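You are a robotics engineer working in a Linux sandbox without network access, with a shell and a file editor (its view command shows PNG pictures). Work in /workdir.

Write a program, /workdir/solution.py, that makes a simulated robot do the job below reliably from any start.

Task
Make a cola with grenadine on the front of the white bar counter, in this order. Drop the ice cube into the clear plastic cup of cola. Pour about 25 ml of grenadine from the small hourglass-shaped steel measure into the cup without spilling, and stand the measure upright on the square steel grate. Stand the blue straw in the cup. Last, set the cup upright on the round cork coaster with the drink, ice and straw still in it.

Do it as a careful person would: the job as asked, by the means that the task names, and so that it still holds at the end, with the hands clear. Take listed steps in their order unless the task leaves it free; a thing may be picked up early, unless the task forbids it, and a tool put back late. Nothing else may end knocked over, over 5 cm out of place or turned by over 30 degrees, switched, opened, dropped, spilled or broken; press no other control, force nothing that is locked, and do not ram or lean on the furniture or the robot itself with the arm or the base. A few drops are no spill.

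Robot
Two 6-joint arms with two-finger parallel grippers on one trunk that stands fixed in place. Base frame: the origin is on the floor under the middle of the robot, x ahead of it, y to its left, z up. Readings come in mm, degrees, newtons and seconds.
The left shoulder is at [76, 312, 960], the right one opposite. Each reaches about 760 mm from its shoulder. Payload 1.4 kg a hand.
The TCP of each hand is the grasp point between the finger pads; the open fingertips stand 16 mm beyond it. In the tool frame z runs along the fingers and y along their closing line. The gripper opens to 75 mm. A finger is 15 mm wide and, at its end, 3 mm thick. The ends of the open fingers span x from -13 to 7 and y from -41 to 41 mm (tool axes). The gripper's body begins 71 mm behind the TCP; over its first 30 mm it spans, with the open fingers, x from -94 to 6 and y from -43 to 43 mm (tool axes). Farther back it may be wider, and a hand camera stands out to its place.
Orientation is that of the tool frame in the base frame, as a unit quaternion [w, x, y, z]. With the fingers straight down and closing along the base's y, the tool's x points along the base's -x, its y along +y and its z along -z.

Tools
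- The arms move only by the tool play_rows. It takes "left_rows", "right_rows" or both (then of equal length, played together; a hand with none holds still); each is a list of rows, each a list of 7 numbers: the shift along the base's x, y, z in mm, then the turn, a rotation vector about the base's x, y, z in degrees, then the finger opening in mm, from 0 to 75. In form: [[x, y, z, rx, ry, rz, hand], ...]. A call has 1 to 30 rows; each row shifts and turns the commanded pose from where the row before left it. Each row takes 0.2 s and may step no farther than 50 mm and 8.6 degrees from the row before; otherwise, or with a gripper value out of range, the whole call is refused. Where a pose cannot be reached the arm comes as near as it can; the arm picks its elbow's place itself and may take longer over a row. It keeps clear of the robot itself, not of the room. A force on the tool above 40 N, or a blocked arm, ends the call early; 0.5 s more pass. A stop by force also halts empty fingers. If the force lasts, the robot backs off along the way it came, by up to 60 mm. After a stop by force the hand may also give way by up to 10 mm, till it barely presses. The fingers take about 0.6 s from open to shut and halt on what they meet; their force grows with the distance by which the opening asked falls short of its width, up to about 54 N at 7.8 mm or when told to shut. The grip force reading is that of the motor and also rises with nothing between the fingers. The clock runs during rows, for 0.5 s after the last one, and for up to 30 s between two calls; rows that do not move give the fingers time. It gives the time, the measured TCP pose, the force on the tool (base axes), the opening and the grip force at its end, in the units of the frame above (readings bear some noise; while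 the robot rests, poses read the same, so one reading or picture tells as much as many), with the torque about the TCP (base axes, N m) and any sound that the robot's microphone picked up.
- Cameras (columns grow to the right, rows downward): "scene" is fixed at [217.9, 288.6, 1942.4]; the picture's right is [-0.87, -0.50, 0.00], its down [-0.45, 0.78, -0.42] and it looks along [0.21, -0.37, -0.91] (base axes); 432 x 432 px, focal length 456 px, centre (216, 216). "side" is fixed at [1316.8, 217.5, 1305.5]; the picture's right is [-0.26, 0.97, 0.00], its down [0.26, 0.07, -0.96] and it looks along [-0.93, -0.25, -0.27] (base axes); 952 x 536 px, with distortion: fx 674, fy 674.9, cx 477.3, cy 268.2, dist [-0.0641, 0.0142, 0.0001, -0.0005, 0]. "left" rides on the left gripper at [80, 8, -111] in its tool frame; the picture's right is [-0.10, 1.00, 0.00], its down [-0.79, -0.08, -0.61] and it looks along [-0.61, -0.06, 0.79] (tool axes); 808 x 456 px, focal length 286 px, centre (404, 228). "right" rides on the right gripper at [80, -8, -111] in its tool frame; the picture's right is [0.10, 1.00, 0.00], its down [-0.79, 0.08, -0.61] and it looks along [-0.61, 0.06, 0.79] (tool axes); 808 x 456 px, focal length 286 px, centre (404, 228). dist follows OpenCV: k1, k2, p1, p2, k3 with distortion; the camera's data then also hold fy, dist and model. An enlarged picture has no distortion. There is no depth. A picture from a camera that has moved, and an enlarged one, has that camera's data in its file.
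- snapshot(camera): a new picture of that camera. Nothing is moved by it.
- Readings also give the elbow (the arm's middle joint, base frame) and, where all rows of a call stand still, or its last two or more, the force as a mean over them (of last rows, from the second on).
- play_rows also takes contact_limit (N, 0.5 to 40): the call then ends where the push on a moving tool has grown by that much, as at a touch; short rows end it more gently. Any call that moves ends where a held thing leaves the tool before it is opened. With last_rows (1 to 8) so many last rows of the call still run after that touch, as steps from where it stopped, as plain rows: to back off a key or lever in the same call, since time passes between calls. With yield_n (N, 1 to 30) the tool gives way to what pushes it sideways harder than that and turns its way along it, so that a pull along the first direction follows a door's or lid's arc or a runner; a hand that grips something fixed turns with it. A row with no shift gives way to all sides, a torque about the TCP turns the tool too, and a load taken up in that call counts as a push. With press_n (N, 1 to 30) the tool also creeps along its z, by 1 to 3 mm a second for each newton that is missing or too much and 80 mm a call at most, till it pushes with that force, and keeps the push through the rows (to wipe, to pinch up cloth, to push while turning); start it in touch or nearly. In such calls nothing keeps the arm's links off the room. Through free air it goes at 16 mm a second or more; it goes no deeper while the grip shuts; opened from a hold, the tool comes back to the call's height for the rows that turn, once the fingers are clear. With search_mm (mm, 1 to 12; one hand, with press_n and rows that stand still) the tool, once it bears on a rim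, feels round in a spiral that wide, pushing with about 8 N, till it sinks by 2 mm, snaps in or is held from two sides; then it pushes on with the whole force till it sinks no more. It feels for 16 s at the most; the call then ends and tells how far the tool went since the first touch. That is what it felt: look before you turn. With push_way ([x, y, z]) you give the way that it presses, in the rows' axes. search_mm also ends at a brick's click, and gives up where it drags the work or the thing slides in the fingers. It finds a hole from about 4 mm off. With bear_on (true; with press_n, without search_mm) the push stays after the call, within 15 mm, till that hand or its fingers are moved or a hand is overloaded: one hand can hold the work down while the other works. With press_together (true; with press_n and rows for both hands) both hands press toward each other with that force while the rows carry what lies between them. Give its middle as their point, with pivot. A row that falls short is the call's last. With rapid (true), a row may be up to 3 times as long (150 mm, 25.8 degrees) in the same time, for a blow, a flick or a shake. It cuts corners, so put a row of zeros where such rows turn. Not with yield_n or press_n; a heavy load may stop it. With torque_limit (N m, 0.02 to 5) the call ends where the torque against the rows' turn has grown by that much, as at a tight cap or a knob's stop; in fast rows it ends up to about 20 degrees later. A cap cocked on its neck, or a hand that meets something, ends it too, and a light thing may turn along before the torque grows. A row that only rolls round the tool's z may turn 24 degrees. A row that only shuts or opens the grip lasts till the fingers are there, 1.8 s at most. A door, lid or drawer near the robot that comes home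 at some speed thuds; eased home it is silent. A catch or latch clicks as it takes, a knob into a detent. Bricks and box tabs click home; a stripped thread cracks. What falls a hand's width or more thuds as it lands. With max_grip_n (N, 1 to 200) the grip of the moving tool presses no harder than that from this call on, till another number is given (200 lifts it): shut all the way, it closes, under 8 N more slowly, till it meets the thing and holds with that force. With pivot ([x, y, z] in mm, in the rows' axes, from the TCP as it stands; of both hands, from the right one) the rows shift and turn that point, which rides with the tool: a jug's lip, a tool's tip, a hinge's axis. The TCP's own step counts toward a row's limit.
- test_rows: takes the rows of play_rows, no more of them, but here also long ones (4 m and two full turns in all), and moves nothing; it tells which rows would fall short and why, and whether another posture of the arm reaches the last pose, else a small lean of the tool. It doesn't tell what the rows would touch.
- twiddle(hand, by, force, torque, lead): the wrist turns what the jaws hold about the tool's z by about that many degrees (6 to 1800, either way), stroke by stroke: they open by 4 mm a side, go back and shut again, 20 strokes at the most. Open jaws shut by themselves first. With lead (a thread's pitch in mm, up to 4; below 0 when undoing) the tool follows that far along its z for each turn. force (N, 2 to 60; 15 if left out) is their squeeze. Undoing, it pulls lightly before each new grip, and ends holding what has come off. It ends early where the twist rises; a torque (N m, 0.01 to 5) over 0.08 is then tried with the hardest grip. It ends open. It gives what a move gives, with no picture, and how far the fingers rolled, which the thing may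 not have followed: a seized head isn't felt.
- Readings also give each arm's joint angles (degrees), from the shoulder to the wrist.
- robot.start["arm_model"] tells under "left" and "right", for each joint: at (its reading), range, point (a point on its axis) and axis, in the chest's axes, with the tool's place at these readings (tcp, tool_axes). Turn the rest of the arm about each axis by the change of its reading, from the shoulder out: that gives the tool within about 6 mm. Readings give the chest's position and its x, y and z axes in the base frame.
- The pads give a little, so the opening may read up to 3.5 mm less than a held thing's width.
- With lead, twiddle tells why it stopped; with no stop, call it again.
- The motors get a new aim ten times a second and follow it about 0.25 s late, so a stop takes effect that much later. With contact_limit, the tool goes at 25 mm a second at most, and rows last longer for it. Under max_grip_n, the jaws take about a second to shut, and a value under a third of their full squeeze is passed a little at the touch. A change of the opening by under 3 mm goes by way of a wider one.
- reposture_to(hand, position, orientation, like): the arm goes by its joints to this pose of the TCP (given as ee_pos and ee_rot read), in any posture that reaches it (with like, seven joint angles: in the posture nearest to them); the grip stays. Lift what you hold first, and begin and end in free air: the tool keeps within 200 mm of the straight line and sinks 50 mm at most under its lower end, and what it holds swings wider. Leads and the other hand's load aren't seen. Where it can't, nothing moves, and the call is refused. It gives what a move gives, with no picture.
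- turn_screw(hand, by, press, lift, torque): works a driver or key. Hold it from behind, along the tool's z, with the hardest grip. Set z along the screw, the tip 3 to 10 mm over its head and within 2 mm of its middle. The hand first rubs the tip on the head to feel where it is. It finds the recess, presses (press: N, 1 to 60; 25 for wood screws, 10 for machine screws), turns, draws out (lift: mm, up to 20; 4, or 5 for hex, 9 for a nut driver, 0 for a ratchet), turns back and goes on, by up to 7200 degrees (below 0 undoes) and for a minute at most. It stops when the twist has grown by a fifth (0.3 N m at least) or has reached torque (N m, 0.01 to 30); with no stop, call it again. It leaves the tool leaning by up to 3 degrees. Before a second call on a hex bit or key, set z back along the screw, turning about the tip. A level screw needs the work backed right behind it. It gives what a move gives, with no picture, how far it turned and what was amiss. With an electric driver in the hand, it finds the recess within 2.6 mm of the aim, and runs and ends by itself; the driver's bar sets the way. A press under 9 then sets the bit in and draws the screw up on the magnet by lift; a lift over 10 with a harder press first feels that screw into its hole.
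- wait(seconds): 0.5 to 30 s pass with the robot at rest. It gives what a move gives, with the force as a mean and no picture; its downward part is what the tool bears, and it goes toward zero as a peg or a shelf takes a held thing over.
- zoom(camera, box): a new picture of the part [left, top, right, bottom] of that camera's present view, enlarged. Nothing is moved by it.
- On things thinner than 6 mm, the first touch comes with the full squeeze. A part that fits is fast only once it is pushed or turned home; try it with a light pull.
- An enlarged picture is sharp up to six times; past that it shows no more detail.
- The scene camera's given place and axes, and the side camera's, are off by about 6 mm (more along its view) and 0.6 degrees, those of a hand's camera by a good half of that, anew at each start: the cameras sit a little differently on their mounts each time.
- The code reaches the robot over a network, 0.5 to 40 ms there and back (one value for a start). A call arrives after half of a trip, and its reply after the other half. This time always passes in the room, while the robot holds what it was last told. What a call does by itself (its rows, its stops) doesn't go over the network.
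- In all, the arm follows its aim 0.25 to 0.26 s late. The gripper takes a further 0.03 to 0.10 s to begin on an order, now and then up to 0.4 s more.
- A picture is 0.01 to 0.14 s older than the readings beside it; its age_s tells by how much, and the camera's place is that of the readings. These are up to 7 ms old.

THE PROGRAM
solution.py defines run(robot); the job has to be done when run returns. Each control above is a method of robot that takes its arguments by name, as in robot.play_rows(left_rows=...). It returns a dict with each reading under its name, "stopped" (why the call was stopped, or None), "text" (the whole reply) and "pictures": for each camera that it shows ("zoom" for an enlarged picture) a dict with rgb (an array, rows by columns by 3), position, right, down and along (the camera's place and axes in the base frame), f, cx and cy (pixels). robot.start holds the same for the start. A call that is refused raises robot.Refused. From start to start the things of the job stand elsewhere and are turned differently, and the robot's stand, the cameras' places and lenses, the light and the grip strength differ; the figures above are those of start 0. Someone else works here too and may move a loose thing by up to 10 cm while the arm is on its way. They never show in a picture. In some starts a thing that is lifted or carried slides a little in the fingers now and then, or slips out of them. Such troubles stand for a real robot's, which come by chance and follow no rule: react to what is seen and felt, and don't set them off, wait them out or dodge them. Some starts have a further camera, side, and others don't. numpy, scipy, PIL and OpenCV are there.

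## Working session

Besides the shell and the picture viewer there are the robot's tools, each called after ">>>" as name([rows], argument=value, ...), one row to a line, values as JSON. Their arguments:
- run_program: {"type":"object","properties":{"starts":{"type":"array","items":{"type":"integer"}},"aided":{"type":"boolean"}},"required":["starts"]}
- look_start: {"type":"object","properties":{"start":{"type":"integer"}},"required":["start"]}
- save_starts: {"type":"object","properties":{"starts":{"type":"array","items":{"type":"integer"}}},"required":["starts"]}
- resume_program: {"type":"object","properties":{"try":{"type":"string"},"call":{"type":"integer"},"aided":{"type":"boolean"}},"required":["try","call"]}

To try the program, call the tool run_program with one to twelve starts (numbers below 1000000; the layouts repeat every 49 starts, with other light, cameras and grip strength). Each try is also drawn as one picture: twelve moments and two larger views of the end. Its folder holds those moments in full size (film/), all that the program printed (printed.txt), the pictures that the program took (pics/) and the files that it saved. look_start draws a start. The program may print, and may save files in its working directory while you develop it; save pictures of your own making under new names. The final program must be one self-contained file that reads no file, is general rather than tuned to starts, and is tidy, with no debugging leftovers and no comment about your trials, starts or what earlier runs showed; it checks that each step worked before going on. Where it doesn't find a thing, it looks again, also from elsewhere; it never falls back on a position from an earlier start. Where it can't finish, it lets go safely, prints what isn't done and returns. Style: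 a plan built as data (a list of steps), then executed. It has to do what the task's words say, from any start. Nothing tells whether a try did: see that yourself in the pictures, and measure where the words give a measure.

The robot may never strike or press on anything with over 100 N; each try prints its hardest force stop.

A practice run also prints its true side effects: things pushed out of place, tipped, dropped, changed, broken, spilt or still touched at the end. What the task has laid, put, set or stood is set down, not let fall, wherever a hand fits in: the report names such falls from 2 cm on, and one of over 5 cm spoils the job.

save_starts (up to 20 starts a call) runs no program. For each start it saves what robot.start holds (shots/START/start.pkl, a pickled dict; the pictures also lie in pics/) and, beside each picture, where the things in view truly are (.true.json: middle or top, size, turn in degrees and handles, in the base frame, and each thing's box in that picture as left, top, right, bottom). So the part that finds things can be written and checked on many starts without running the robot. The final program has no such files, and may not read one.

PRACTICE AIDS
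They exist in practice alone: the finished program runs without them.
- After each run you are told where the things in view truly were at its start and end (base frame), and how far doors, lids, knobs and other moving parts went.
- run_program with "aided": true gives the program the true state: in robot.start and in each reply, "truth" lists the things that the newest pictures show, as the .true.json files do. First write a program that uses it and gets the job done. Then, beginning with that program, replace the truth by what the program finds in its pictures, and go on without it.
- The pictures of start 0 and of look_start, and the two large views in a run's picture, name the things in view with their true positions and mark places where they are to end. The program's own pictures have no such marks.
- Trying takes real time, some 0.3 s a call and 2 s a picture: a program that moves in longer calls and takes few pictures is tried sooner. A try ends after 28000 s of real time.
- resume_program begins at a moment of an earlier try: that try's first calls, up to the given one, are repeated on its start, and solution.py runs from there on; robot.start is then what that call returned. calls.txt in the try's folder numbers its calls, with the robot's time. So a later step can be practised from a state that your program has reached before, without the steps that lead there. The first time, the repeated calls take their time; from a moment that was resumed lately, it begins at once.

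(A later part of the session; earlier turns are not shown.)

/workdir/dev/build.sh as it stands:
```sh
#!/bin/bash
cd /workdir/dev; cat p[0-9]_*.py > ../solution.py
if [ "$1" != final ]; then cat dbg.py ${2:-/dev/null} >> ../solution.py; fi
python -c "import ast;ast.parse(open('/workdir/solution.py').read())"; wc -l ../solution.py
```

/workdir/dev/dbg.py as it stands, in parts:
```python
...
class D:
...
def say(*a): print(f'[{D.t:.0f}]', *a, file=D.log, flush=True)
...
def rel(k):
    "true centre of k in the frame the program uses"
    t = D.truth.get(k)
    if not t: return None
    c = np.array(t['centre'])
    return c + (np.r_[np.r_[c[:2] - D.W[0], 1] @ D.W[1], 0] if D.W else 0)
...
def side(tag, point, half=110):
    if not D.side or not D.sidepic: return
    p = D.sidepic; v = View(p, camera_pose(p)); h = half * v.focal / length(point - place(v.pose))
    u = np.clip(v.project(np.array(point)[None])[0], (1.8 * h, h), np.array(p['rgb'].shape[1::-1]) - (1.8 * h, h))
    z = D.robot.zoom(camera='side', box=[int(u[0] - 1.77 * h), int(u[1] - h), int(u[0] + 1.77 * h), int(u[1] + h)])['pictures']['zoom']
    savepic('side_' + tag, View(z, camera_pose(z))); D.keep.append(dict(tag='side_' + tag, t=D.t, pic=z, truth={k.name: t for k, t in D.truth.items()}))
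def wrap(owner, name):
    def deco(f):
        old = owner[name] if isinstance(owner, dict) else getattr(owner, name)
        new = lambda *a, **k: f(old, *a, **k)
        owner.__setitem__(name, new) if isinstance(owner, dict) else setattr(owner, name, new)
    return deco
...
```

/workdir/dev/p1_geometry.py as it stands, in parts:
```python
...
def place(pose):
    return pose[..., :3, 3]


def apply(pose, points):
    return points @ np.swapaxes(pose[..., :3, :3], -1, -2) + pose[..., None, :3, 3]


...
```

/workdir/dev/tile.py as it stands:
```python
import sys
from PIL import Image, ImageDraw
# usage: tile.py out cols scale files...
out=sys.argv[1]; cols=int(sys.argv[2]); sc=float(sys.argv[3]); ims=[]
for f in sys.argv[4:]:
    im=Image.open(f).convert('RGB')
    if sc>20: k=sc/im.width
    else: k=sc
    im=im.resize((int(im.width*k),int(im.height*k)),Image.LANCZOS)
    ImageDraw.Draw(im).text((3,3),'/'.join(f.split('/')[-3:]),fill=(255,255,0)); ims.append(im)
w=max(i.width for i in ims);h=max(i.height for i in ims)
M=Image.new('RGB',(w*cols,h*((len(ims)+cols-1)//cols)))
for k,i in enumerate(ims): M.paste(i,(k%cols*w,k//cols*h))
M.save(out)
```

>>> run_program(starts=[367,382,389,376,381,391,359,356,354,384], aided=true)

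```text
start 367: the program ran to its end; ended at 405 s after 249 calls; force stops 0; side effects: none; picture: runs/019_start367/film.png
truly, at the start (base frame, mm): ice cube middle [744.0, 63.0, 912.0], turned 98.0 degrees; clear plastic cup middle [641.0, 174.0, 941.0], turned -107.0 degrees; spirit measure middle [648.0, -11.0, 944.0], turned 140.0 degrees; drip tray grate middle [640.0, -393.0, 907.0], turned 40.0 degrees; paper straw middle [580.0, 320.0, 904.0], turned -90.0 degrees; cup lane top [641.0, 174.0, 904.0], turned -107.0 degrees; coaster middle [545.0, -84.0, 903.0], turned 87.0 degrees
truly, at the end (base frame, mm): ice cube middle [553.0, -81.0, 926.0], turned 62.0 degrees; clear plastic cup middle [546.0, -88.0, 947.0], turned -148.0 degrees; spirit measure middle [642.0, -394.0, 958.0], turned 96.0 degrees; drip tray grate middle [640.0, -393.0, 907.0], turned 40.0 degrees; paper straw middle [568.0, -84.0, 973.0], turned -144.0 degrees; cup lane top [546.0, -88.0, 910.0], turned -148.0 degrees; coaster middle [548.0, -86.0, 903.0], turned 87.0 degrees
[131] drawn (array([-106.,   24.,    0.]), {'name': 'ice cube', 'centre': [638.0, 87.0, 912.0], 'size': [26.0, 26.0, 24.0], 'yaw': 96.0, 'tilt': 0, 'foot_top_z': [900.0, 924.0]}) ice cube est-true [2.3 0.4 0. ] tilt 0/0
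[211] pour measure est-true [ 4.2 -0.3  0.3] tilt 67/68 40.3
The drink has risen by about 25 ml.
The drink stands on the coaster.
[405] calls 249 real 970 cpu 66 MB 299

start 382: the program ran to its end; ended at 415 s after 250 calls; force stops 0; side effects: none; picture: runs/019_start382/film.png
truly, at the start (base frame, mm): ice cube middle [756.0, -11.0, 912.0], turned -158.0 degrees; clear plastic cup middle [553.0, 7.0, 941.0], turned 46.0 degrees; spirit measure middle [643.0, -158.0, 944.0], turned -3.0 degrees; drip tray grate middle [661.0, -502.0, 907.0], turned 73.0 degrees; paper straw middle [580.0, 220.0, 904.0], turned -90.0 degrees; cup lane top [553.0, 7.0, 904.0], turned 46.0 degrees; coaster middle [543.0, -242.0, 903.0], turned 102.0 degrees
truly, at the end (base frame, mm): ice cube middle [540.0, -250.0, 926.0], turned 108.0 degrees; clear plastic cup middle [544.0, -244.0, 947.0], turned 11.0 degrees; spirit measure middle [661.0, -500.0, 958.0], turned -33.0 degrees; drip tray grate middle [661.0, -502.0, 907.0], turned 73.0 degrees; paper straw middle [543.0, -220.0, 974.0], turned 68.0 degrees; cup lane top [544.0, -244.0, 910.0], turned 11.0 degrees; coaster middle [547.0, -240.0, 903.0], turned 102.0 degrees
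[100] drawn (array([-19., -11.,   0.]), {'name': 'ice cube', 'centre': [737.0, -22.0, 912.0], 'size': [26.0, 26.0, 24.0], 'yaw': -158.0, 'tilt': 0, 'foot_top_z': [900.0, 924.0]}) ice cube est-true [4.  0.6 0. ] tilt 0/0
[147] drawn (array([-59., -48.,   0.]), {'name': 'ice cube', 'centre': [678.0, -70.0, 912.0], 'size': [26.0, 26.0, 24.0], 'yaw': -157.0, 'tilt': 0, 'foot_top_z': [900.0, 924.0]}) ice cube est-true [ 3.7 -0.6  0. ] tilt 0/0
[192] drawn (array([-83., -24.,   0.]), {'name': 'ice cube', 'centre': [595.0, -94.0, 912.0], 'size': [26.0, 26.0, 24.0], 'yaw': -156.0, 'tilt': 0, 'foot_top_z': [900.0, 924.0]}) ice cube est-true [3.9 0.1 0. ] tilt 0/0
[270] pour measure est-true [2.6 2.1 1.4] tilt 67/67 41.8
The drink has risen by about 25 ml.
The drink stands on the coaster.
[415] calls 250 real 1093 cpu 91 MB 393

start 389: the program ran to its end; ended at 403 s after 265 calls; force stops 0; side effects: none; picture: runs/019_start389/film.png
truly, at the start (base frame, mm): ice cube middle [720.0, 53.0, 912.0], turned 13.0 degrees; clear plastic cup middle [563.0, 64.0, 941.0], turned -27.0 degrees; spirit measure middle [720.0, -104.0, 944.0], turned -140.0 degrees; drip tray grate middle [700.0, -319.0, 907.0], turned 155.0 degrees; paper straw middle [580.0, 320.0, 904.0], turned -90.0 degrees; cup lane top [563.0, 64.0, 904.0], turned -27.0 degrees; coaster middle [548.0, -100.0, 903.0], turned -144.0 degrees
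truly, at the end (base frame, mm): ice cube middle [556.0, -97.0, 926.0], turned 68.0 degrees; clear plastic cup middle [551.0, -102.0, 947.0], turned -26.0 degrees; spirit measure middle [700.0, -320.0, 958.0], turned -160.0 degrees; drip tray grate middle [700.0, -319.0, 907.0], turned 155.0 degrees; paper straw middle [572.0, -113.0, 974.0], turned 102.0 degrees; cup lane top [551.0, -102.0, 910.0], turned -26.0 degrees; coaster middle [554.0, -97.0, 903.0], turned -144.0 degrees
[110] drawn (array([-90.,  62.,   0.]), {'name': 'ice cube', 'centre': [630.0, 115.0, 912.0], 'size': [26.0, 26.0, 24.0], 'yaw': 9.0, 'tilt': 0, 'foot_top_z': [900.0, 924.0]}) ice cube est-true [-1.5  0.4  0. ] tilt 0/0
[149] drawn (array([-17.,  31.,   0.]), {'name': 'ice cube', 'centre': [613.0, 146.0, 912.0], 'size': [26.0, 26.0, 24.0], 'yaw': 11.0, 'tilt': 0, 'foot_top_z': [900.0, 924.0]}) ice cube est-true [-1.2 -0.9  0. ] tilt 0/0
[233] pour measure est-true [2.7 2.  2.5] tilt 68/71 41.4
The drink has risen by about 28 ml.
Trying to stand the straw in the cup: the fingers missed the straw.
The drink stands on the coaster.
[403] calls 265 real 928 cpu 81 MB 381

start 376: the program ran to its end; ended at 417 s after 265 calls; force stops 0; side effects: none; picture: runs/019_start376/film.png
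truly, at the start (base frame, mm): ice cube middle [753.0, 192.0, 912.0], turned -150.0 degrees; clear plastic cup middle [554.0, 241.0, 941.0], turned -89.0 degrees; spirit measure middle [620.0, 68.0, 944.0], turned 79.0 degrees; drip tray grate middle [815.0, -140.0, 907.0], turned 74.0 degrees; paper straw middle [580.0, 420.0, 904.0], turned -90.0 degrees; cup lane top [554.0, 241.0, 904.0], turned -89.0 degrees; coaster middle [531.0, -32.0, 903.0], turned 98.0 degrees
truly, at the end (base frame, mm): ice cube middle [535.0, -43.0, 926.0], turned -166.0 degrees; clear plastic cup middle [532.0, -33.0, 947.0], turned -108.0 degrees; spirit measure middle [782.0, -131.0, 958.0], turned 56.0 degrees; drip tray grate middle [815.0, -140.0, 907.0], turned 74.0 degrees; paper straw middle [553.0, -43.0, 973.0], turned -59.0 degrees; cup lane top [532.0, -33.0, 910.0], turned -108.0 degrees; coaster middle [534.0, -35.0, 903.0], turned 98.0 degrees
[112] drawn (array([-68.,  -2.,   0.]), {'name': 'ice cube', 'centre': [685.0, 190.0, 912.0], 'size': [26.0, 26.0, 24.0], 'yaw': -149.0, 'tilt': 0, 'foot_top_z': [900.0, 924.0]}) ice cube est-true [2.5 0.4 0. ] tilt 0/0
[140] drawn (array([-64., -28.,   0.]), {'name': 'ice cube', 'centre': [621.0, 162.0, 912.0], 'size': [26.0, 26.0, 24.0], 'yaw': -151.0, 'tilt': 0, 'foot_top_z': [900.0, 924.0]}) ice cube est-true [4.5 1.1 0. ] tilt 0/0
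[168] drawn (array([-33.,  -6.,   0.]), {'name': 'ice cube', 'centre': [588.0, 156.0, 912.0], 'size': [26.0, 26.0, 24.0], 'yaw': -153.0, 'tilt': 0, 'foot_top_z': [900.0, 924.0]}) ice cube est-true [3.5 0.7 0. ] tilt 0/0
[244] pour measure est-true [5.  0.8 1.3] tilt 67/69 40.9
The drink has risen by about 29 ml.
The drink stands on the coaster.
[417] calls 265 real 995 cpu 81 MB 400

start 381: the program ran to its end; ended at 330 s after 218 calls; force stops 0; side effects: none; picture: runs/019_start381/film.png
truly, at the start (base frame, mm): ice cube middle [668.0, -83.0, 912.0], turned 63.0 degrees; clear plastic cup middle [555.0, -76.0, 941.0], turned 163.0 degrees; spirit measure middle [695.0, -259.0, 944.0], turned -133.0 degrees; drip tray grate middle [515.0, -388.0, 907.0], turned 153.0 degrees; paper straw middle [530.0, 170.0, 904.0], turned -90.0 degrees; cup lane top [555.0, -76.0, 904.0], turned 163.0 degrees; coaster middle [502.0, -217.0, 903.0], turned -76.0 degrees
truly, at the end (base frame, mm): ice cube middle [494.0, -220.0, 925.0], turned 51.0 degrees; clear plastic cup middle [501.0, -218.0, 947.0], turned 159.0 degrees; spirit measure middle [520.0, -390.0, 958.0], turned -153.0 degrees; drip tray grate middle [515.0, -388.0, 907.0], turned 153.0 degrees; paper straw middle [526.0, -225.0, 975.0], turned -65.0 degrees; cup lane top [501.0, -218.0, 910.0], turned 159.0 degrees; coaster middle [505.0, -216.0, 903.0], turned -76.0 degrees
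[120] drawn (array([-43., -67.,   0.]), {'name': 'ice cube', 'centre': [625.0, -150.0, 912.0], 'size': [26.0, 26.0, 24.0], 'yaw': 62.0, 'tilt': 0, 'foot_top_z': [900.0, 924.0]}) ice cube est-true [-1.5 -1.2  0. ] tilt 0/0
Trying to drop the ice cube into the cup: the grate is not where it was.
[201] pour measure est-true [-0.1 -2.9  1.8] tilt 67/66 40.2
The drink has risen by about 26 ml.
The drink stands on the coaster.
[330] calls 218 real 842 cpu 63 MB 383

start 391: the program ran to its end; ended at 335 s after 206 calls; force stops 0; side effects: none; picture: runs/019_start391/film.png
truly, at the start (base frame, mm): ice cube middle [631.0, 59.0, 912.0], turned -90.0 degrees; clear plastic cup middle [553.0, 32.0, 941.0], turned 0.0 degrees; spirit measure middle [708.0, -196.0, 944.0], turned -19.0 degrees; drip tray grate middle [614.0, -375.0, 907.0], turned 69.0 degrees; paper straw middle [580.0, 320.0, 904.0], turned -90.0 degrees; cup lane top [553.0, 32.0, 904.0], turned 0.0 degrees; coaster middle [574.0, -133.0, 903.0], turned -110.0 degrees
truly, at the end (base frame, mm): ice cube middle [571.0, -126.0, 926.0], turned -56.0 degrees; clear plastic cup middle [574.0, -134.0, 947.0], turned -26.0 degrees; spirit measure middle [615.0, -374.0, 958.0], turned -39.0 degrees; drip tray grate middle [614.0, -375.0, 907.0], turned 69.0 degrees; paper straw middle [591.0, -115.0, 975.0], turned 4.0 degrees; cup lane top [574.0, -134.0, 910.0], turned -26.0 degrees; coaster middle [578.0, -130.0, 903.0], turned -110.0 degrees
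[117] drawn (array([-42.,  63.,   0.]), {'name': 'ice cube', 'centre': [589.0, 122.0, 912.0], 'size': [26.0, 26.0, 24.0], 'yaw': -88.0, 'tilt': 0, 'foot_top_z': [900.0, 924.0]}) ice cube est-true [-1.  -1.1  0. ] tilt 0/0
[198] pour measure est-true [0.9 0.1 2.1] tilt 67/67 41.5
The drink has risen by about 25 ml.
The drink stands on the coaster.
[335] calls 206 real 821 cpu 67 MB 307

start 359: the program ran to its end; ended at 413 s after 269 calls; force stops 0; side effects: none; picture: runs/019_start359/film.png
truly, at the start (base frame, mm): ice cube middle [695.0, 161.0, 912.0], turned 125.0 degrees; clear plastic cup middle [592.0, 124.0, 941.0], turned -76.0 degrees; spirit measure middle [714.0, -299.0, 944.0], turned -88.0 degrees; drip tray grate middle [544.0, -396.0, 907.0], turned -167.0 degrees; paper straw middle [530.0, 270.0, 904.0], turned -90.0 degrees; cup lane top [592.0, 124.0, 904.0], turned -76.0 degrees; coaster middle [550.0, -121.0, 903.0], turned 153.0 degrees
truly, at the end (base frame, mm): ice cube middle [544.0, -126.0, 926.0], turned 137.0 degrees; clear plastic cup middle [552.0, -124.0, 947.0], turned -97.0 degrees; spirit measure middle [544.0, -396.0, 958.0], turned -98.0 degrees; drip tray grate middle [544.0, -396.0, 907.0], turned -167.0 degrees; paper straw middle [565.0, -143.0, 973.0], turned -16.0 degrees; cup lane top [552.0, -124.0, 910.0], turned -97.0 degrees; coaster middle [556.0, -124.0, 903.0], turned 153.0 degrees
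[108] drawn (array([-75.,  46.,   0.]), {'name': 'ice cube', 'centre': [620.0, 207.0, 912.0], 'size': [26.0, 26.0, 24.0], 'yaw': 128.0, 'tilt': 0, 'foot_top_z': [900.0, 924.0]}) ice cube est-true [0.3 1.2 0. ] tilt 0/0
[225] pour measure est-true [2.2 1.2 0.4] tilt 67/70 41.3
The drink has risen by about 26 ml.
The drink stands on the coaster.
[413] calls 269 real 988 cpu 61 MB 309

start 356: the program ran to its end; ended at 215 s after 249 calls; force stops 0; side effects: jigger tipped; spilled 28 ml or g; something was spilt; picture: runs/019_start356/film.png
truly, at the start (base frame, mm): ice cube middle [659.0, 107.0, 913.0], turned -80.0 degrees; clear plastic cup middle [557.0, -67.0, 941.0], turned -21.0 degrees; spirit measure middle [652.0, -285.0, 944.0], turned -153.0 degrees; drip tray grate middle [508.0, -414.0, 907.0], turned 28.0 degrees; paper straw middle [430.0, 170.0, 904.0], turned -90.0 degrees; cup lane top [557.0, -67.0, 904.0], turned -21.0 degrees; coaster middle [416.0, -171.0, 903.0], turned -135.0 degrees
truly, at the end (base frame, mm): ice cube middle [556.0, -68.0, 916.0], turned -126.0 degrees; clear plastic cup middle [557.0, -67.0, 941.0], turned -21.0 degrees; spirit measure middle [597.0, -247.0, 920.0], turned -46.0 degrees; drip tray grate middle [508.0, -414.0, 907.0], turned 28.0 degrees; paper straw middle [430.0, 170.0, 904.0], turned -90.0 degrees; cup lane top [557.0, -67.0, 904.0], turned -21.0 degrees; coaster middle [416.0, -171.0, 903.0], turned -135.0 degrees
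[142]   STOPPED stopped in row 13 (right hand): the held thing left the tool; the commanded pose is now the measured one
Trying to pour the grenadine into the cup: the right arm was stopped (stopped in row 13 (right hand): the held thing left the tool; the commanded pose is now the measured one).
Trying to pour the grenadine into the cup: the measure is not to be seen.
Trying to pour the grenadine into the cup: the measure is not to be seen.
Trying to pour the grenadine into the cup: the measure is not to be seen.
Not done: pour the grenadine into the cup; stand the measure on the grate; stand the straw in the cup; set the cup on the coaster; have the straw in the served cup.
[215] calls 249 real 530 cpu 47 MB 406

start 354: the program ran to its end; ended at 315 s after 212 calls; force stops 0; side effects: none; picture: runs/019_start354/film.png
truly, at the start (base frame, mm): ice cube middle [626.0, 142.0, 912.0], turned -152.0 degrees; clear plastic cup middle [639.0, -73.0, 941.0], turned 22.0 degrees; spirit measure middle [663.0, -345.0, 944.0], turned 15.0 degrees; drip tray grate middle [415.0, -455.0, 907.0], turned -11.0 degrees; paper straw middle [430.0, 170.0, 904.0], turned -90.0 degrees; cup lane top [639.0, -73.0, 904.0], turned 22.0 degrees; coaster middle [382.0, -229.0, 903.0], turned 169.0 degrees
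truly, at the end (base frame, mm): ice cube middle [386.0, -224.0, 926.0], turned 88.0 degrees; clear plastic cup middle [383.0, -228.0, 947.0], turned 2.0 degrees; spirit measure middle [420.0, -456.0, 958.0], turned -8.0 degrees; drip tray grate middle [415.0, -455.0, 907.0], turned -11.0 degrees; paper straw middle [359.0, -233.0, 974.0], turned -153.0 degrees; cup lane top [383.0, -228.0, 910.0], turned 2.0 degrees; coaster middle [386.0, -228.0, 903.0], turned 169.0 degrees
[186] pour measure est-true [ 1.7  0.3 -0.5] tilt 68/68 42.2
The drink has risen by about 26 ml.
The drink stands on the coaster.
[315] calls 212 real 834 cpu 41 MB 272

start 384: the program ran to its end; ended at 312 s after 187 calls; force stops 0; side effects: none; picture: runs/019_start384/film.png
truly, at the start (base frame, mm): ice cube middle [612.0, 350.0, 912.0], turned -112.0 degrees; clear plastic cup middle [535.0, 217.0, 941.0], turned -166.0 degrees; spirit measure middle [708.0, 62.0, 944.0], turned -1.0 degrees; drip tray grate middle [621.0, -249.0, 907.0], turned 80.0 degrees; paper straw middle [580.0, 420.0, 904.0], turned -90.0 degrees; cup lane top [535.0, 217.0, 904.0], turned -166.0 degrees; coaster middle [541.0, 41.0, 903.0], turned -61.0 degrees
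truly, at the end (base frame, mm): ice cube middle [540.0, 47.0, 926.0], turned -10.0 degrees; clear plastic cup middle [542.0, 39.0, 947.0], turned -143.0 degrees; spirit measure middle [593.0, -221.0, 958.0], turned -31.0 degrees; drip tray grate middle [621.0, -249.0, 907.0], turned 80.0 degrees; paper straw middle [565.0, 32.0, 974.0], turned 42.0 degrees; cup lane top [542.0, 39.0, 910.0], turned -143.0 degrees; coaster middle [543.0, 39.0, 903.0], turned -61.0 degrees
[156] pour measure est-true [ 2.8 -0.3 -0.2] tilt 67/67 42.4
The drink has risen by about 26 ml.
The drink stands on the coaster.
[312] calls 187 real 861 cpu 47 MB 270
```

```bash
cd /workdir/runs/019_start356; cat log.txt | tail -70; tail -130 calls.txt | head -50 | cut -c1-220; ls
```

```text
[158] find 0.87 coaster est-true [ 1.4 -1.2  0. ] tilt 0/0
[158] find 0.68 cup est-true [-0.9 -2.  -0.5] tilt 0/0
[158] fit scene 0.20 [0.2 0.6 0.  0.  0.  0. ] measure est-true [ -7.4 -53.7  24. ] tilt 0/89 pic [42]
[158] fit scene 0.13 [ 1.  -4.6  0.   0.   0.   0. ] measure est-true [-251.1  141.5   24. ] tilt 0/89 pic [43]
[158] fit scene 0.13 [ 1.6 -1.1  0.   0.   0.   0. ] measure est-true [-252.  190.   24.] tilt 0/89 pic [44]
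[158] find 0.20 measure est-true [ -7.4 -53.7  24. ] tilt 0/89
[166] mosaic
[166] find 0.87 coaster est-true [ 1.4 -1.2  0. ] tilt 0/0
[166] find 0.68 cup est-true [-1.3 -1.8 -0.5] tilt 0/0
[166] fit scene 0.20 [-1.3 -1.5  0.   0.   0.   0. ] measure est-true [ -9.1 -56.6  24. ] tilt 0/89 pic [46]
[166] fit scene 0.13 [ 1.5 -1.8  0.   0.   0.   0. ] measure est-true [-252.   189.8   24. ] tilt 0/89 pic [47]
[166] fit scene 0.12 [ 0.8 -1.7  0.   0.   0.   0. ] measure est-true [-252.1  139.8   24. ] tilt 0/89 pic [48]
[166] find 0.20 measure est-true [ -9.1 -56.6  24. ] tilt 0/89
[166] SETBACK the measure is not to be seen
[172] mosaic
[172] find 0.87 coaster est-true [ 1.4 -1.2  0. ] tilt 0/0
[172] find 0.68 cup est-true [-0.9 -2.1 -0.5] tilt 0/0
[172] find 0.61 grate est-true [-1.5 -1.9  0. ] tilt 0/0
[172] find 0.95 straw est-true [-1.1 -2.3 -0.5] tilt 90/90
[172] mosaic
[172] find 0.87 coaster est-true [ 1.4 -1.2  0. ] tilt 0/0
[172] find 0.69 cup est-true [-0.9 -2.  -0.5] tilt 0/0
[172] fit scene 0.20 [ 0.2 -1.5  0.   0.   0.   0. ] measure est-true [ -7.5 -54.8  24. ] tilt 0/89 pic [51]
[172] fit scene 0.12 [ 0.3 -2.9  0.   0.   0.   0. ] measure est-true [-252.1  139.    24. ] tilt 0/89 pic [52]
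[172] fit scene 0.14 [ 1.  -0.7  0.   0.   0.   0. ] measure est-true [-252.3  190.3   24. ] tilt 0/89 pic [53]
[172] find 0.20 measure est-true [ -7.5 -54.8  24. ] tilt 0/89
[179] mosaic
[179] find 0.87 coaster est-true [ 1.4 -1.2  0. ] tilt 0/0
[179] find 0.68 cup est-true [-0.9 -2.  -0.5] tilt 0/0
[179] fit scene 0.20 [-1.8 -3.4  0.   0.   0.   0. ] measure est-true [ -9.2 -56.7  24. ] tilt 0/89 pic [55]
[179] fit scene 0.12 [0.3 0.  0.  0.  0.  0. ] measure est-true [-252.1  190.3   24. ] tilt 0/89 pic [56]
[179] fit scene 0.12 [ 0.4 -3.   0.   0.   0.   0. ] measure est-true [-251.4  142.    24. ] tilt 0/89 pic [57]
[179] find 0.20 measure est-true [ -9.2 -56.7  24. ] tilt 0/89
[187] mosaic
[187] find 0.87 coaster est-true [ 1.4 -1.2  0. ] tilt 0/0
[187] find 0.68 cup est-true [-1.3 -1.8 -0.5] tilt 0/0
[187] fit scene 0.19 [-3.3 -5.6  0.   0.   0.   0. ] measure est-true [-10.9 -58.8  24. ] tilt 0/89 pic [59]
[187] fit scene 0.11 [-0.7 -7.4  0.   0.   0.   0. ] measure est-true [-252.7  139.5   24. ] tilt 0/89 pic [60]
[187] fit scene 0.13 [ 1.6 -1.3  0.   0.   0.   0. ] measure est-true [-251.6  189.8   24. ] tilt 0/89 pic [61]
[187] find 0.19 measure est-true [-10.9 -58.8  24. ] tilt 0/89
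[187] SETBACK the measure is not to be seen
[193] mosaic
[193] find 0.87 coaster est-true [ 1.4 -1.2  0. ] tilt 0/0
[193] find 0.69 cup est-true [-0.9 -2.1 -0.5] tilt 0/0
[193] find 0.61 grate est-true [-1.5 -1.9  0. ] tilt 0/0
[193] find 0.95 straw est-true [-1.1 -2.3 -0.5] tilt 90/90
[193] mosaic
[193] find 0.87 coaster est-true [ 1.4 -1.2  0. ] tilt 0/0
[193] find 0.68 cup est-true [-0.9 -2.1 -0.5] tilt 0/0
[193] fit scene 0.20 [-5.3 -8.2  0.   0.   0.   0. ] measure est-true [-12.8 -60.1  24. ] tilt 0/89 pic [64]
[193] fit scene 0.13 [ 1.8 -4.5  0.   0.   0.   0. ] measure est-true [-252.1  139.9   24. ] tilt 0/89 pic [65]
[193] fit scene 0.14 [0.2 3.4 0.  0.  0.  0. ] measure est-true [-252.3  190.2   24. ] tilt 0/89 pic [66]
[193] find 0.20 measure est-true [-12.8 -60.1  24. ] tilt 0/89
[201] mosaic
[201] find 0.87 coaster est-true [ 1.3 -1.2  0. ] tilt 0/0
[201] find 0.68 cup est-true [-0.9 -2.  -0.5] tilt 0/0
[201] fit scene 0.20 [-1.6 -2.6  0.   0.   0.   0. ] measure est-true [ -9.2 -56.8  24. ] tilt 0/89 pic [68]
[201] fit scene 0.12 [-0.8 -1.9  0.   0.   0.   0. ] measure est-true [-252.   140.3   24. ] tilt 0/89 pic [69]
[201] fit scene 0.14 [ 1.4 -1.4  0.   0.   0.   0. ] measure est-true [-252.1  189.7   24. ] tilt 0/89 pic [70]
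[201] find 0.20 measure est-true [ -9.2 -56.8  24. ] tilt 0/89
[209] mosaic
[209] find 0.87 coaster est-true [ 1.4 -1.2  0. ] tilt 0/0
[209] find 0.68 cup est-true [-1.3 -1.8 -0.5] tilt 0/0
[209] fit scene 0.20 [-0.4 -3.7  0.   0.   0.   0. ] measure est-true [ -7.8 -55.7  24. ] tilt 0/89 pic [72]
[209] fit scene 0.12 [-0.7 -2.7  0.   0.   0.   0. ] measure est-true [-252.5  139.3   24. ] tilt 0/89 pic [73]
[209] fit scene 0.13 [-0.2 -0.5  0.   0.   0.   0. ] measure est-true [-252.7  190.3   24. ] tilt 0/89 pic [74]
[209] find 0.20 measure est-true [ -7.8 -55.7  24. ] tilt 0/89
[209] SETBACK the measure is not to be seen
[209] == pour the grenadine into the cup False real 308
[215] calls 249 real 530 cpu 47 MB 406
120 157.7 s zoom
121 157.7 s zoom
122 157.7 s zoom
123 157.8 s zoom
124 157.8 s zoom
125 157.8 s zoom
126 157.8 s zoom
127 157.8 s zoom
128 158.9 s zoom
129 159.1 s zoom
130 159.2 s zoom
131 162.4 s play_rows
132 165.5 s play_rows
133 165.5 s zoom
134 165.6 s zoom
135 165.6 s zoom
136 165.6 s zoom
137 165.6 s zoom
138 165.6 s zoom
139 165.6 s zoom
140 165.7 s zoom
141 165.7 s zoom
142 166.7 s zoom
143 166.8 s zoom
144 166.9 s zoom
145 169.4 s play_rows
146 171.5 s play_rows
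147 171.5 s zoom
148 171.6 s zoom
149 171.6 s zoom
150 171.6 s zoom
151 171.6 s zoom
152 171.6 s zoom
153 171.6 s zoom
154 171.7 s zoom
155 171.7 s zoom
156 173.4 s zoom
157 173.4 s zoom
158 173.4 s zoom
159 173.5 s zoom
160 173.5 s zoom
161 173.5 s zoom
162 173.5 s zoom
163 173.5 s zoom
164 173.5 s zoom
165 174.6 s zoom
166 174.7 s zoom
167 174.8 s zoom
168 177.0 s play_rows
169 179.3 s play_rows
calls.txt
d001_fit.jpg
d002_fit.jpg
d003_fit.jpg
d004_fit.jpg
d005_fit.jpg
d006_drink.jpg
d007_fit.jpg
d008_fit.jpg
d009_fit.jpg
d010_fit.jpg
d011_fit.jpg
d012_fit.jpg
d013_fit.jpg
d014_fit.jpg
d015_fit.jpg
d016_fit.jpg
d017_side_pre.jpg
d018_side_held.jpg
d019_fit.jpg
d020_fit.jpg
d021_fit.jpg
d022_drink.jpg
d023_side_cup.jpg
d024_fit.jpg
d025_fit.jpg
d026_fit.jpg
d027_fit.jpg
d028_fit.jpg
d029_fit.jpg
d030_fit.jpg
d031_fit.jpg
d032_fit.jpg
d033_side_pre.jpg
d034_fit.jpg
d035_side_held.jpg
d036_mosaic.jpg
d037_mosaic.jpg
d038_fit.jpg
d039_fit.jpg
d040_fit.jpg
d041_mosaic.jpg
d042_fit.jpg
d043_fit.jpg
d044_fit.jpg
d045_mosaic.jpg
d046_fit.jpg
d047_fit.jpg
d048_fit.jpg
d049_mosaic.jpg
d050_mosaic.jpg
d051_fit.jpg
d052_fit.jpg
d053_fit.jpg
d054_mosaic.jpg
d055_fit.jpg
d056_fit.jpg
d057_fit.jpg
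d058_mosaic.jpg
d059_fit.jpg
d060_fit.jpg
d061_fit.jpg
d062_mosaic.jpg
d063_mosaic.jpg
d064_fit.jpg
d065_fit.jpg
d066_fit.jpg
d067_mosaic.jpg
d068_fit.jpg
d069_fit.jpg
d070_fit.jpg
d071_mosaic.jpg
d072_fit.jpg
d073_fit.jpg
d074_fit.jpg
d075_side_cup.jpg
film
film.png
keep.pkl
log.txt
moves.pkl
pics
printed.txt
solution.py
state_3.pkl
state_4.pkl
state_bring_ice_cup.pkl
```

View /workdir/runs/019_start356/film.png

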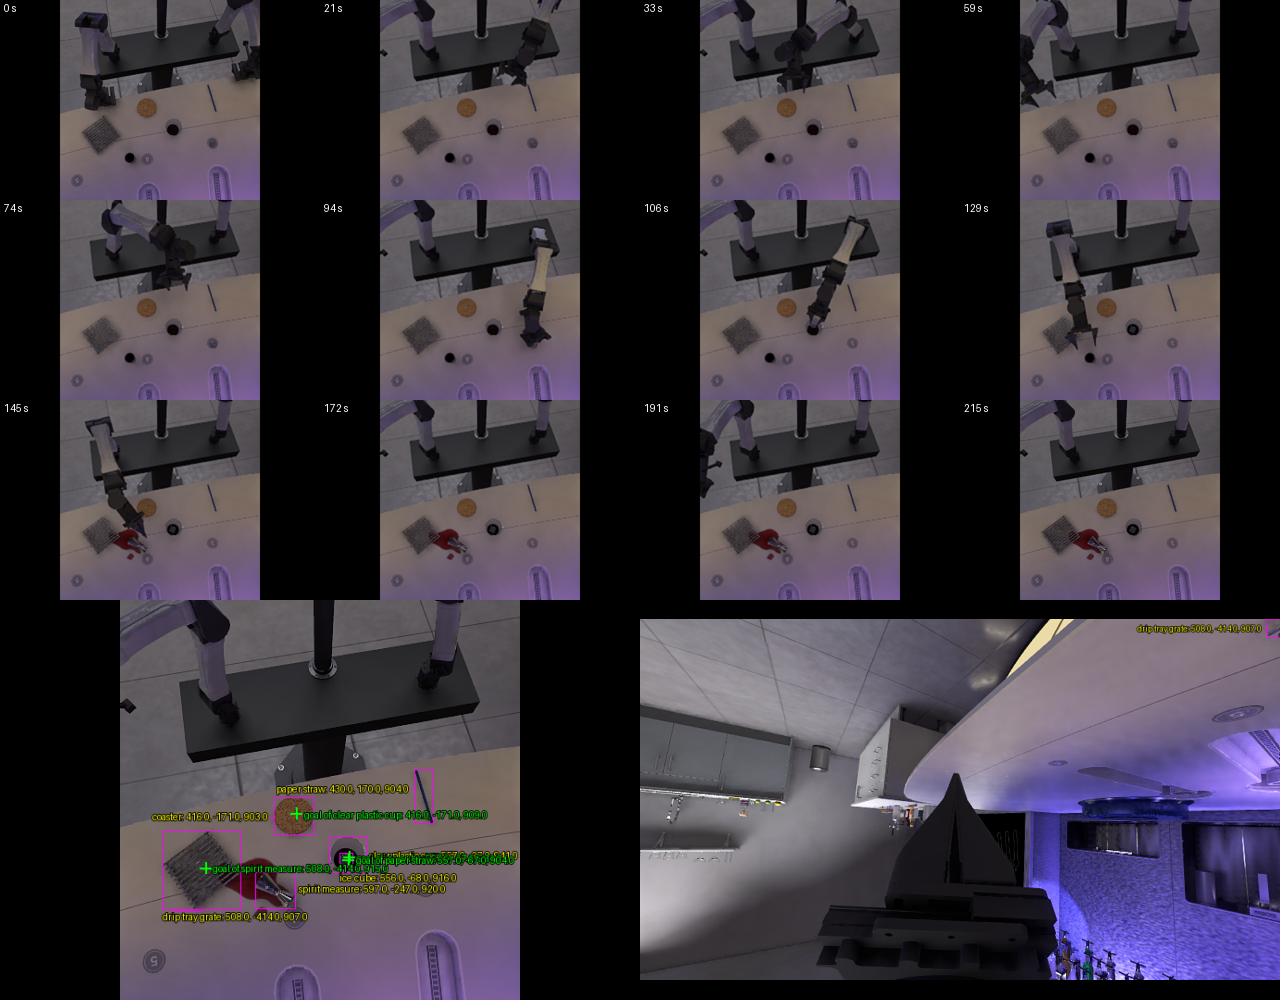

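```bash
cd /workdir/runs/019_start356; grep -n "" log.txt | sed -n '/pick measure/,/STOPPED/p' | cut -c1-250; sed -n '78,100p' calls.txt; rm -f /workdir/a.png; cd /workdir/dev; python tile.py /workdir/a.png 2 800 ../runs/019_start356/d032_fit.jpg ../runs/019_start356/d033_side_pre.jpg ../runs/019_start356/d034_fit.jpg ../runs/019_start356/d035_side_held.jpg
```

```text
53:[122] pick measure right pitch 20 [ 0.  0. 73.]
54:[128] sight 0.39 chi 1.9 [-2.1 -3.   0.7]
55:[128] fit scene 0.81 [-0.4  0.2  0.   0.   0.   0. ] measure est-true [ 0.8 -0.4  0. ] tilt 0/0 pic [29]
56:[128] fit hand 0.41 [3.4 1.  0.  0.  0.  0. ] measure est-true [4.1 0.6 0. ] tilt 0/0 pic [30]
57:[130] sight 0.42 chi 4.6 [ 0.2 -0.7  0.5]
58:[130] fit scene 0.80 [-0.7 -0.8  0.   0.   0.   0. ] measure est-true [ 0.8 -0.9  0. ] tilt 0/0 pic [31]
59:[130] fit hand 0.44 [-0.4  0.4  0.   0.   0.   0. ] measure est-true [ 0.4 -0.5  0. ] tilt 0/0 pic [32]
60:[134] settle [ 1.  -0.3  0.4] -> [ 1.  -0.3  0.4] 0
61:[136] grip 0 right 41.5 tcp [ 659.  -280.7  973.4] shifted [-0.   0.1  0. ] q [  3.  30.  96. -16.  94.   1.]
62:[138] sight 0.35 chi 3.1 [-0.2  0.2 -0.4]
63:[138] held hand 0.50 [ 1.5 -1.4 -0.4 -0.9  0.2  0. ] measure est-true [ 2.4 -1.6  0.2] tilt 2/2 pic [34]
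64:[138] picked call 91 measure est-true [ 2.4 -1.6 -0.8] tilt 2/2
65:[142]   STOPPED stopped in row 13 (right hand): the held thing left the tool; the commanded pose is now the measured one
78 122.7 s zoom
79 122.9 s zoom
80 127.8 s play_rows
81 127.8 s zoom
82 128.8 s zoom
83 130.5 s play_rows
84 130.5 s zoom
85 131.5 s zoom
86 133.8 s play_rows
87 133.8 s zoom
88 136.0 s play_rows
89 138.1 s play_rows
90 138.1 s zoom
91 138.9 s zoom
92 142.1 s play_rows
93 142.8 s reposture_to
94 144.7 s play_rows
95 149.8 s play_rows
96 149.9 s zoom
97 149.9 s zoom
98 149.9 s zoom
99 149.9 s zoom
100 149.9 s zoom
```

View /workdir/a.png

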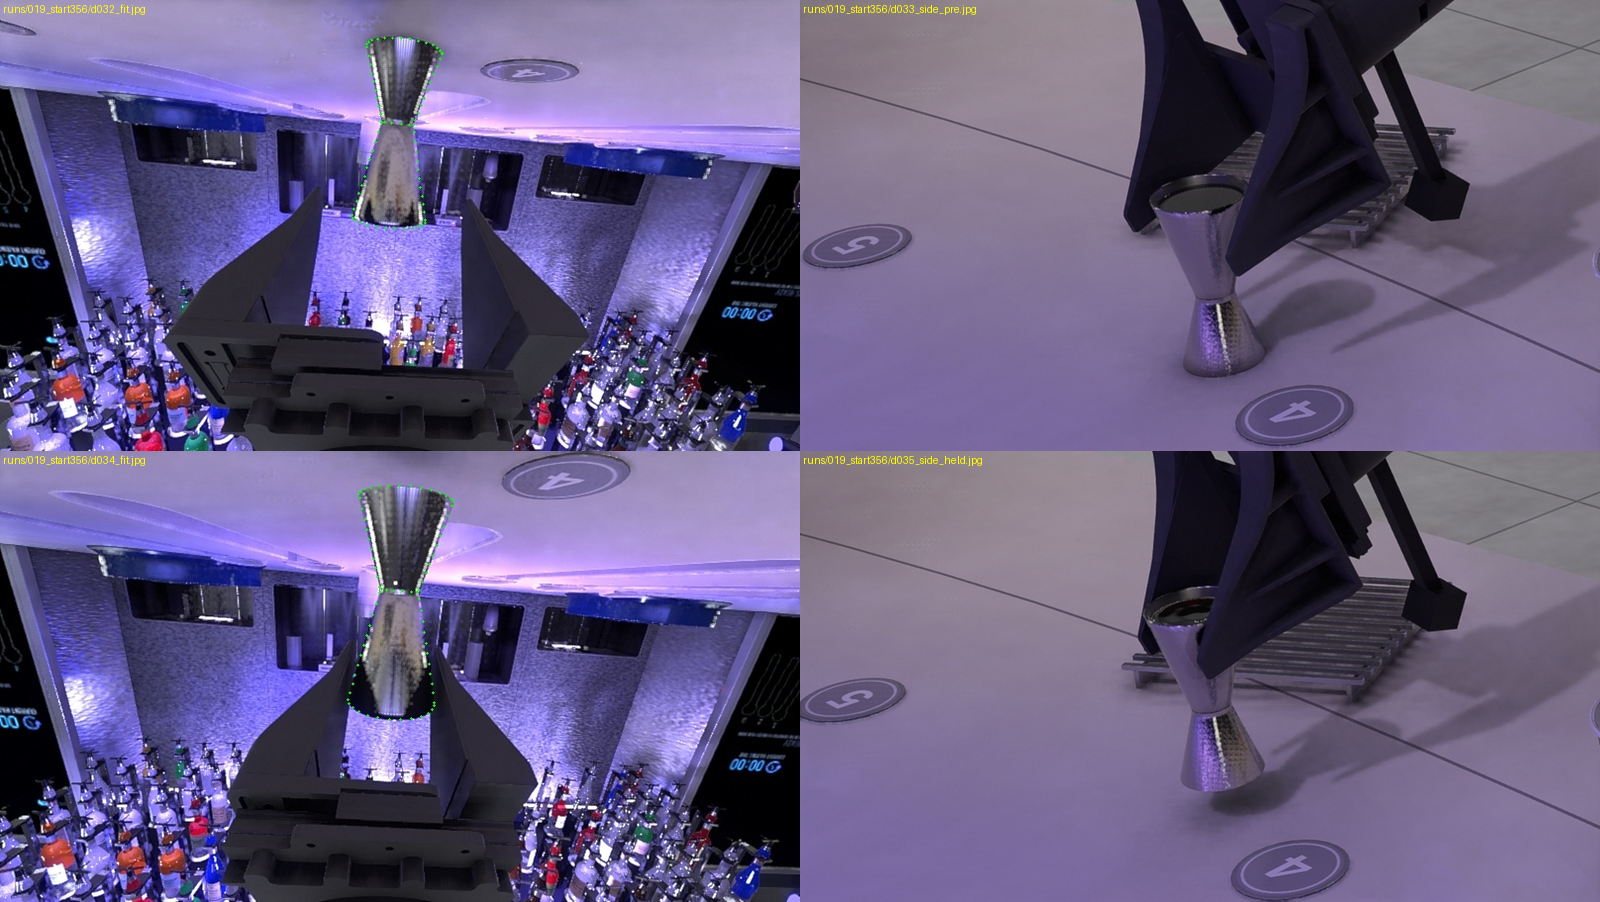

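```bash
cd /workdir/dev; grep CHECK ../runs/019_start356/log.txt; cat > x5.py <<'E'
D.side = True
D.resume = ('/workdir/runs/019_start356/state_4.pkl', 4)
class Enough(Exception): pass
@wrap(Arm, 'play')
def _(old, s, aims, **k):
    if s.held is not MEASURE or k: return old(s, aims, **k)
    for i in range(0, len(aims), 2):
        t = old(s, aims[i:i + 2]); side('carry', place(s.tool) - 30 * UP, 80)
        m = D.truth[MEASURE]; say('row', i, 'w', s.width, 'tcp', place(s.tool), 'measure in tool', apply(np.linalg.inv(s.tool), rel(MEASURE)[None])[0], 'tilt', m['tilt'], 'pic', D.n)
        if t: raise Enough
@wrap(Bartender, 'bring')
def _(old, s, *a): old(s, *a); raise Enough
E
./build.sh dev x5.py
```

```text
[81] CHECKPOINT 3 call 41
[108] CHECKPOINT bring_ice_cup call 65
[122] CHECKPOINT 4 call 74
1828 ../solution.py
```

>>> resume_program(try="019_start356", call=74, aided=true)

```text
start 356: the program ran to its end; ended at 146 s after 35 calls; force stops 0; side effects: jigger tipped; spilled 28 ml or g; something was spilt; picture: runs/020_start356/film.png
truly, at the start (base frame, mm): ice cube middle [659.0, 107.0, 913.0], turned -80.0 degrees; clear plastic cup middle [557.0, -67.0, 941.0], turned -21.0 degrees; spirit measure middle [652.0, -285.0, 944.0], turned -153.0 degrees; drip tray grate middle [508.0, -414.0, 907.0], turned 28.0 degrees; paper straw middle [430.0, 170.0, 904.0], turned -90.0 degrees; cup lane top [557.0, -67.0, 904.0], turned -21.0 degrees; coaster middle [416.0, -171.0, 903.0], turned -135.0 degrees
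truly, at the end (base frame, mm): ice cube middle [556.0, -68.0, 916.0], turned -126.0 degrees; clear plastic cup middle [557.0, -67.0, 941.0], turned -21.0 degrees; spirit measure middle [619.0, -157.0, 920.0], turned -149.0 degrees; drip tray grate middle [508.0, -414.0, 907.0], turned 28.0 degrees; paper straw middle [430.0, 170.0, 904.0], turned -90.0 degrees; cup lane top [557.0, -67.0, 904.0], turned -21.0 degrees; coaster middle [416.0, -171.0, 903.0], turned -135.0 degrees
(open(D.resume[0], 'rb')).load(); D.calibrated = True; _resumed(D.bar, D.resume[1])
                                                                                                     ~~~~~~~~^^^^^^^^^^^^^^^^^^^^
  File "solution.py", line 1807, in _resumed
    if not carry_out(bar, step): return
           ~~~~~~~~~^^^^^^^^^^^
  File "solution.py", line 1731, in <lambda>
    new = lambda *a, **k: f(old, *a, **k)
                          ~^^^^^^^^^^^^^^
  File "solution.py", line 1796, in _
    t0 = time.time(); r = old(bar, step); say('==', step.words, r, 'real %.0f' % (time.time() - t0))
                          ~~~^^^^^^^^^^^
  File "solution.py", line 1645, in carry_out
    step.action(bar)
    ~~~~~~~~~~~^^^^^
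  File "solution.py", line 1529, in pour
    arm, way = self.bring(MEASURE_GRASP, CUP, self.way_to_pour, self.way_to_grate)
               ~~~~~~~~~~^^^^^^^^^^^^^^^^^^^^^^^^^^^^^^^^^^^^^^^^^^^^^^^^^^^^^^^^^
  File "solution.py", line 1731, in <lambda>
    new = lambda *a, **k: f(old, *a, **k)
                          ~^^^^^^^^^^^^^^
  File "solution.py", line 1828, in _
    def _(old, s, *a): old(s, *a); raise Enough
                       ~~~^^^^^^^
  File "solution.py", line 1476, in bring
    arm.travel(way(arm, arm.hold).joints[0], self.things)
    ~~~~~~~~~~^^^^^^^^^^^^^^^^^^^^^^^^^^^^^^^^^^^^^^^^^^^
  File "solution.py", line 871, in travel
    self.follow(path, STEADY if self.held in (MEASURE, CUP) else QUICK)
    ~~~~~~~~~~~^^^^^^^^^^^^^^^^^^^^^^^^^^^^^^^^^^^^^^^^^^^^^^^^^^^^^^^^
  File "solution.py", line 859, in follow
    self.steer(np.column_stack([np.interp(stations, rows, column) for column in path.T]))
    ~~~~~~~~~~^^^^^^^^^^^^^^^^^^^^^^^^^^^^^^^^^^^^^^^^^^^^^^^^^^^^^^^^^^^^^^^^^^^^^^^^^^^
  File "solution.py", line 1731, in <lambda>
    new = lambda *a, **k: f(old, *a, **k)
                          ~^^^^^^^^^^^^^^
  File "solution.py", line 1762, in _
    pre = dict(q0=s.reading, lead0=s.lead, droop=s.droop); old(s, w, **k)
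                                                           ~~~^^^^^^^^^^^
  File "solution.py", line 841, in steer
    if trouble := self.play(np.array(aims[first:first + 30])):
                  ~~~~~~~~~^^^^^^^^^^^^^^^^^^^^^^^^^^^^^^^^^^
  File "solution.py", line 1731, in <lambda>
    new = lambda *a, **k: f(old, *a, **k)
                          ~^^^^^^^^^^^^^^
  File "solution.py", line 1826, in _
    if t: raise Enough
          ^^^^^^^^^^^^
<run_path>.Enough
[146] calls 109 real 138 cpu 5 MB 152
```

```bash
cd /workdir/runs/020_start356; cut -c1-220 log.txt | tail -28; rm -f /workdir/a.png; cd /workdir/dev; python tile.py /workdir/a.png 3 560 $(ls ../runs/020_start356/d*_side_carry.jpg | tail -9)
```

```text
[122] fit scene 0.91 [-0. -0.  0.  0.  0.  0.] coaster est-true [ 0.9  0.8 -0. ] tilt 0/0 pic [1]
[122] fit scene 0.69 [0.2 0.2 0.  0.  0.  0. ] cup est-true [-0.9 -0.3 -0.5] tilt 0/0 pic [2]
[122] fit scene 0.79 [0.1 0.1 0.  0.  0.  0. ] measure est-true [0.3 0.7 0. ] tilt 0/0 pic [3]
[122] fit scene 0.56 [-0.  0.  0.  0.  0. -0.] grate est-true [-2.2  0.9 -0. ] tilt 0/0 pic [4]
[122] fit scene 0.95 [ 0. -0.  0.  0.  0. -0.] straw est-true [-2.1 -0.7 -0.5] tilt 90/90 pic [5]
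[122] pick measure right pitch 20 [ 0.  0. 73.]
[128] sight 0.39 chi 2.0 [-1.9 -3.1  1.3]
[128] fit scene 0.80 [-0.4  0.1  0.   0.   0.   0. ] measure est-true [ 0.7 -0.5  0. ] tilt 0/0 pic [6]
[128] fit hand 0.38 [3.4 1.  0.  0.  0.  0. ] measure est-true [4.1 0.6 0. ] tilt 0/0 pic [7]
[130] sight 0.42 chi 1.6 [-0.6  0.2 -0.3]
[130] fit scene 0.80 [-0.6 -0.8  0.   0.   0.   0. ] measure est-true [ 0.6 -0.4  0. ] tilt 0/0 pic [8]
[130] fit hand 0.50 [0.5 0.7 0.  0.  0.  0. ] measure est-true [1.2 0.3 0. ] tilt 0/0 pic [9]
[134] settle [ 0.   0.7 -1.1] -> [ 0.   0.7 -1.1] 0
[136] grip 0 right 41.5 tcp [ 658.  -280.5  971.4] shifted [ 0.2 -1.4 -0.5] q [  3.  30.  96. -16.  94.   1.]
[137] row 0 w 41.5 tcp [ 658.  -280.2  972.2] measure in tool [27.   0.   8.3] tilt 1 pic 11
[138] row 2 w 41.5 tcp [ 656.  -280.3  975.4] measure in tool [27.1  0.1  8.8] tilt 2 pic 12
[139] row 4 w 41.5 tcp [ 656.6 -281.   988.5] measure in tool [27.4  0.8  8.1] tilt 1 pic 13
[140] row 6 w 41.5 tcp [ 655.9 -281.   993.8] measure in tool [27.4 -0.2  8.8] tilt 1 pic 14
[140] sight 0.33 chi 2.6 [-0.1  0.1 -0.1]
[140] held hand 0.49 [ 2.4 -0.3 -1.7  0.  -1.6 -0. ] measure est-true [ 2.1 -0.2 -0.4] tilt 0/1 pic [15]
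[140] picked call 98 measure est-true [ 2.1 -0.2 -1.4] tilt 0/1
[142] row 0 w 41.5 tcp [ 655.2 -274.3  993.1] measure in tool [26.8 -0.8  8.7] tilt 2 pic 17
[143] row 2 w 41.5 tcp [ 655.9 -252.7 1002.2] measure in tool [26.9 -1.2  8.8] tilt 2 pic 18
[144] row 4 w 41.5 tcp [ 653.3 -230.4 1013.7] measure in tool [26.5 -1.   8.3] tilt 2 pic 19
[145] row 6 w 19.2 tcp [ 653.2 -206.8 1037.3] measure in tool [113.7  61.6  30.8] tilt 88 pic 20
[146]   STOPPED stopped in row 1 (right hand): the held thing left the tool; the commanded pose is now the measured one
[146] row 8 w 0.1 tcp [ 652.3 -206.2 1036.4] measure in tool [111.4  61.3  33.9] tilt 88 pic 21
[146] calls 109 real 138 cpu 5 MB 152
```

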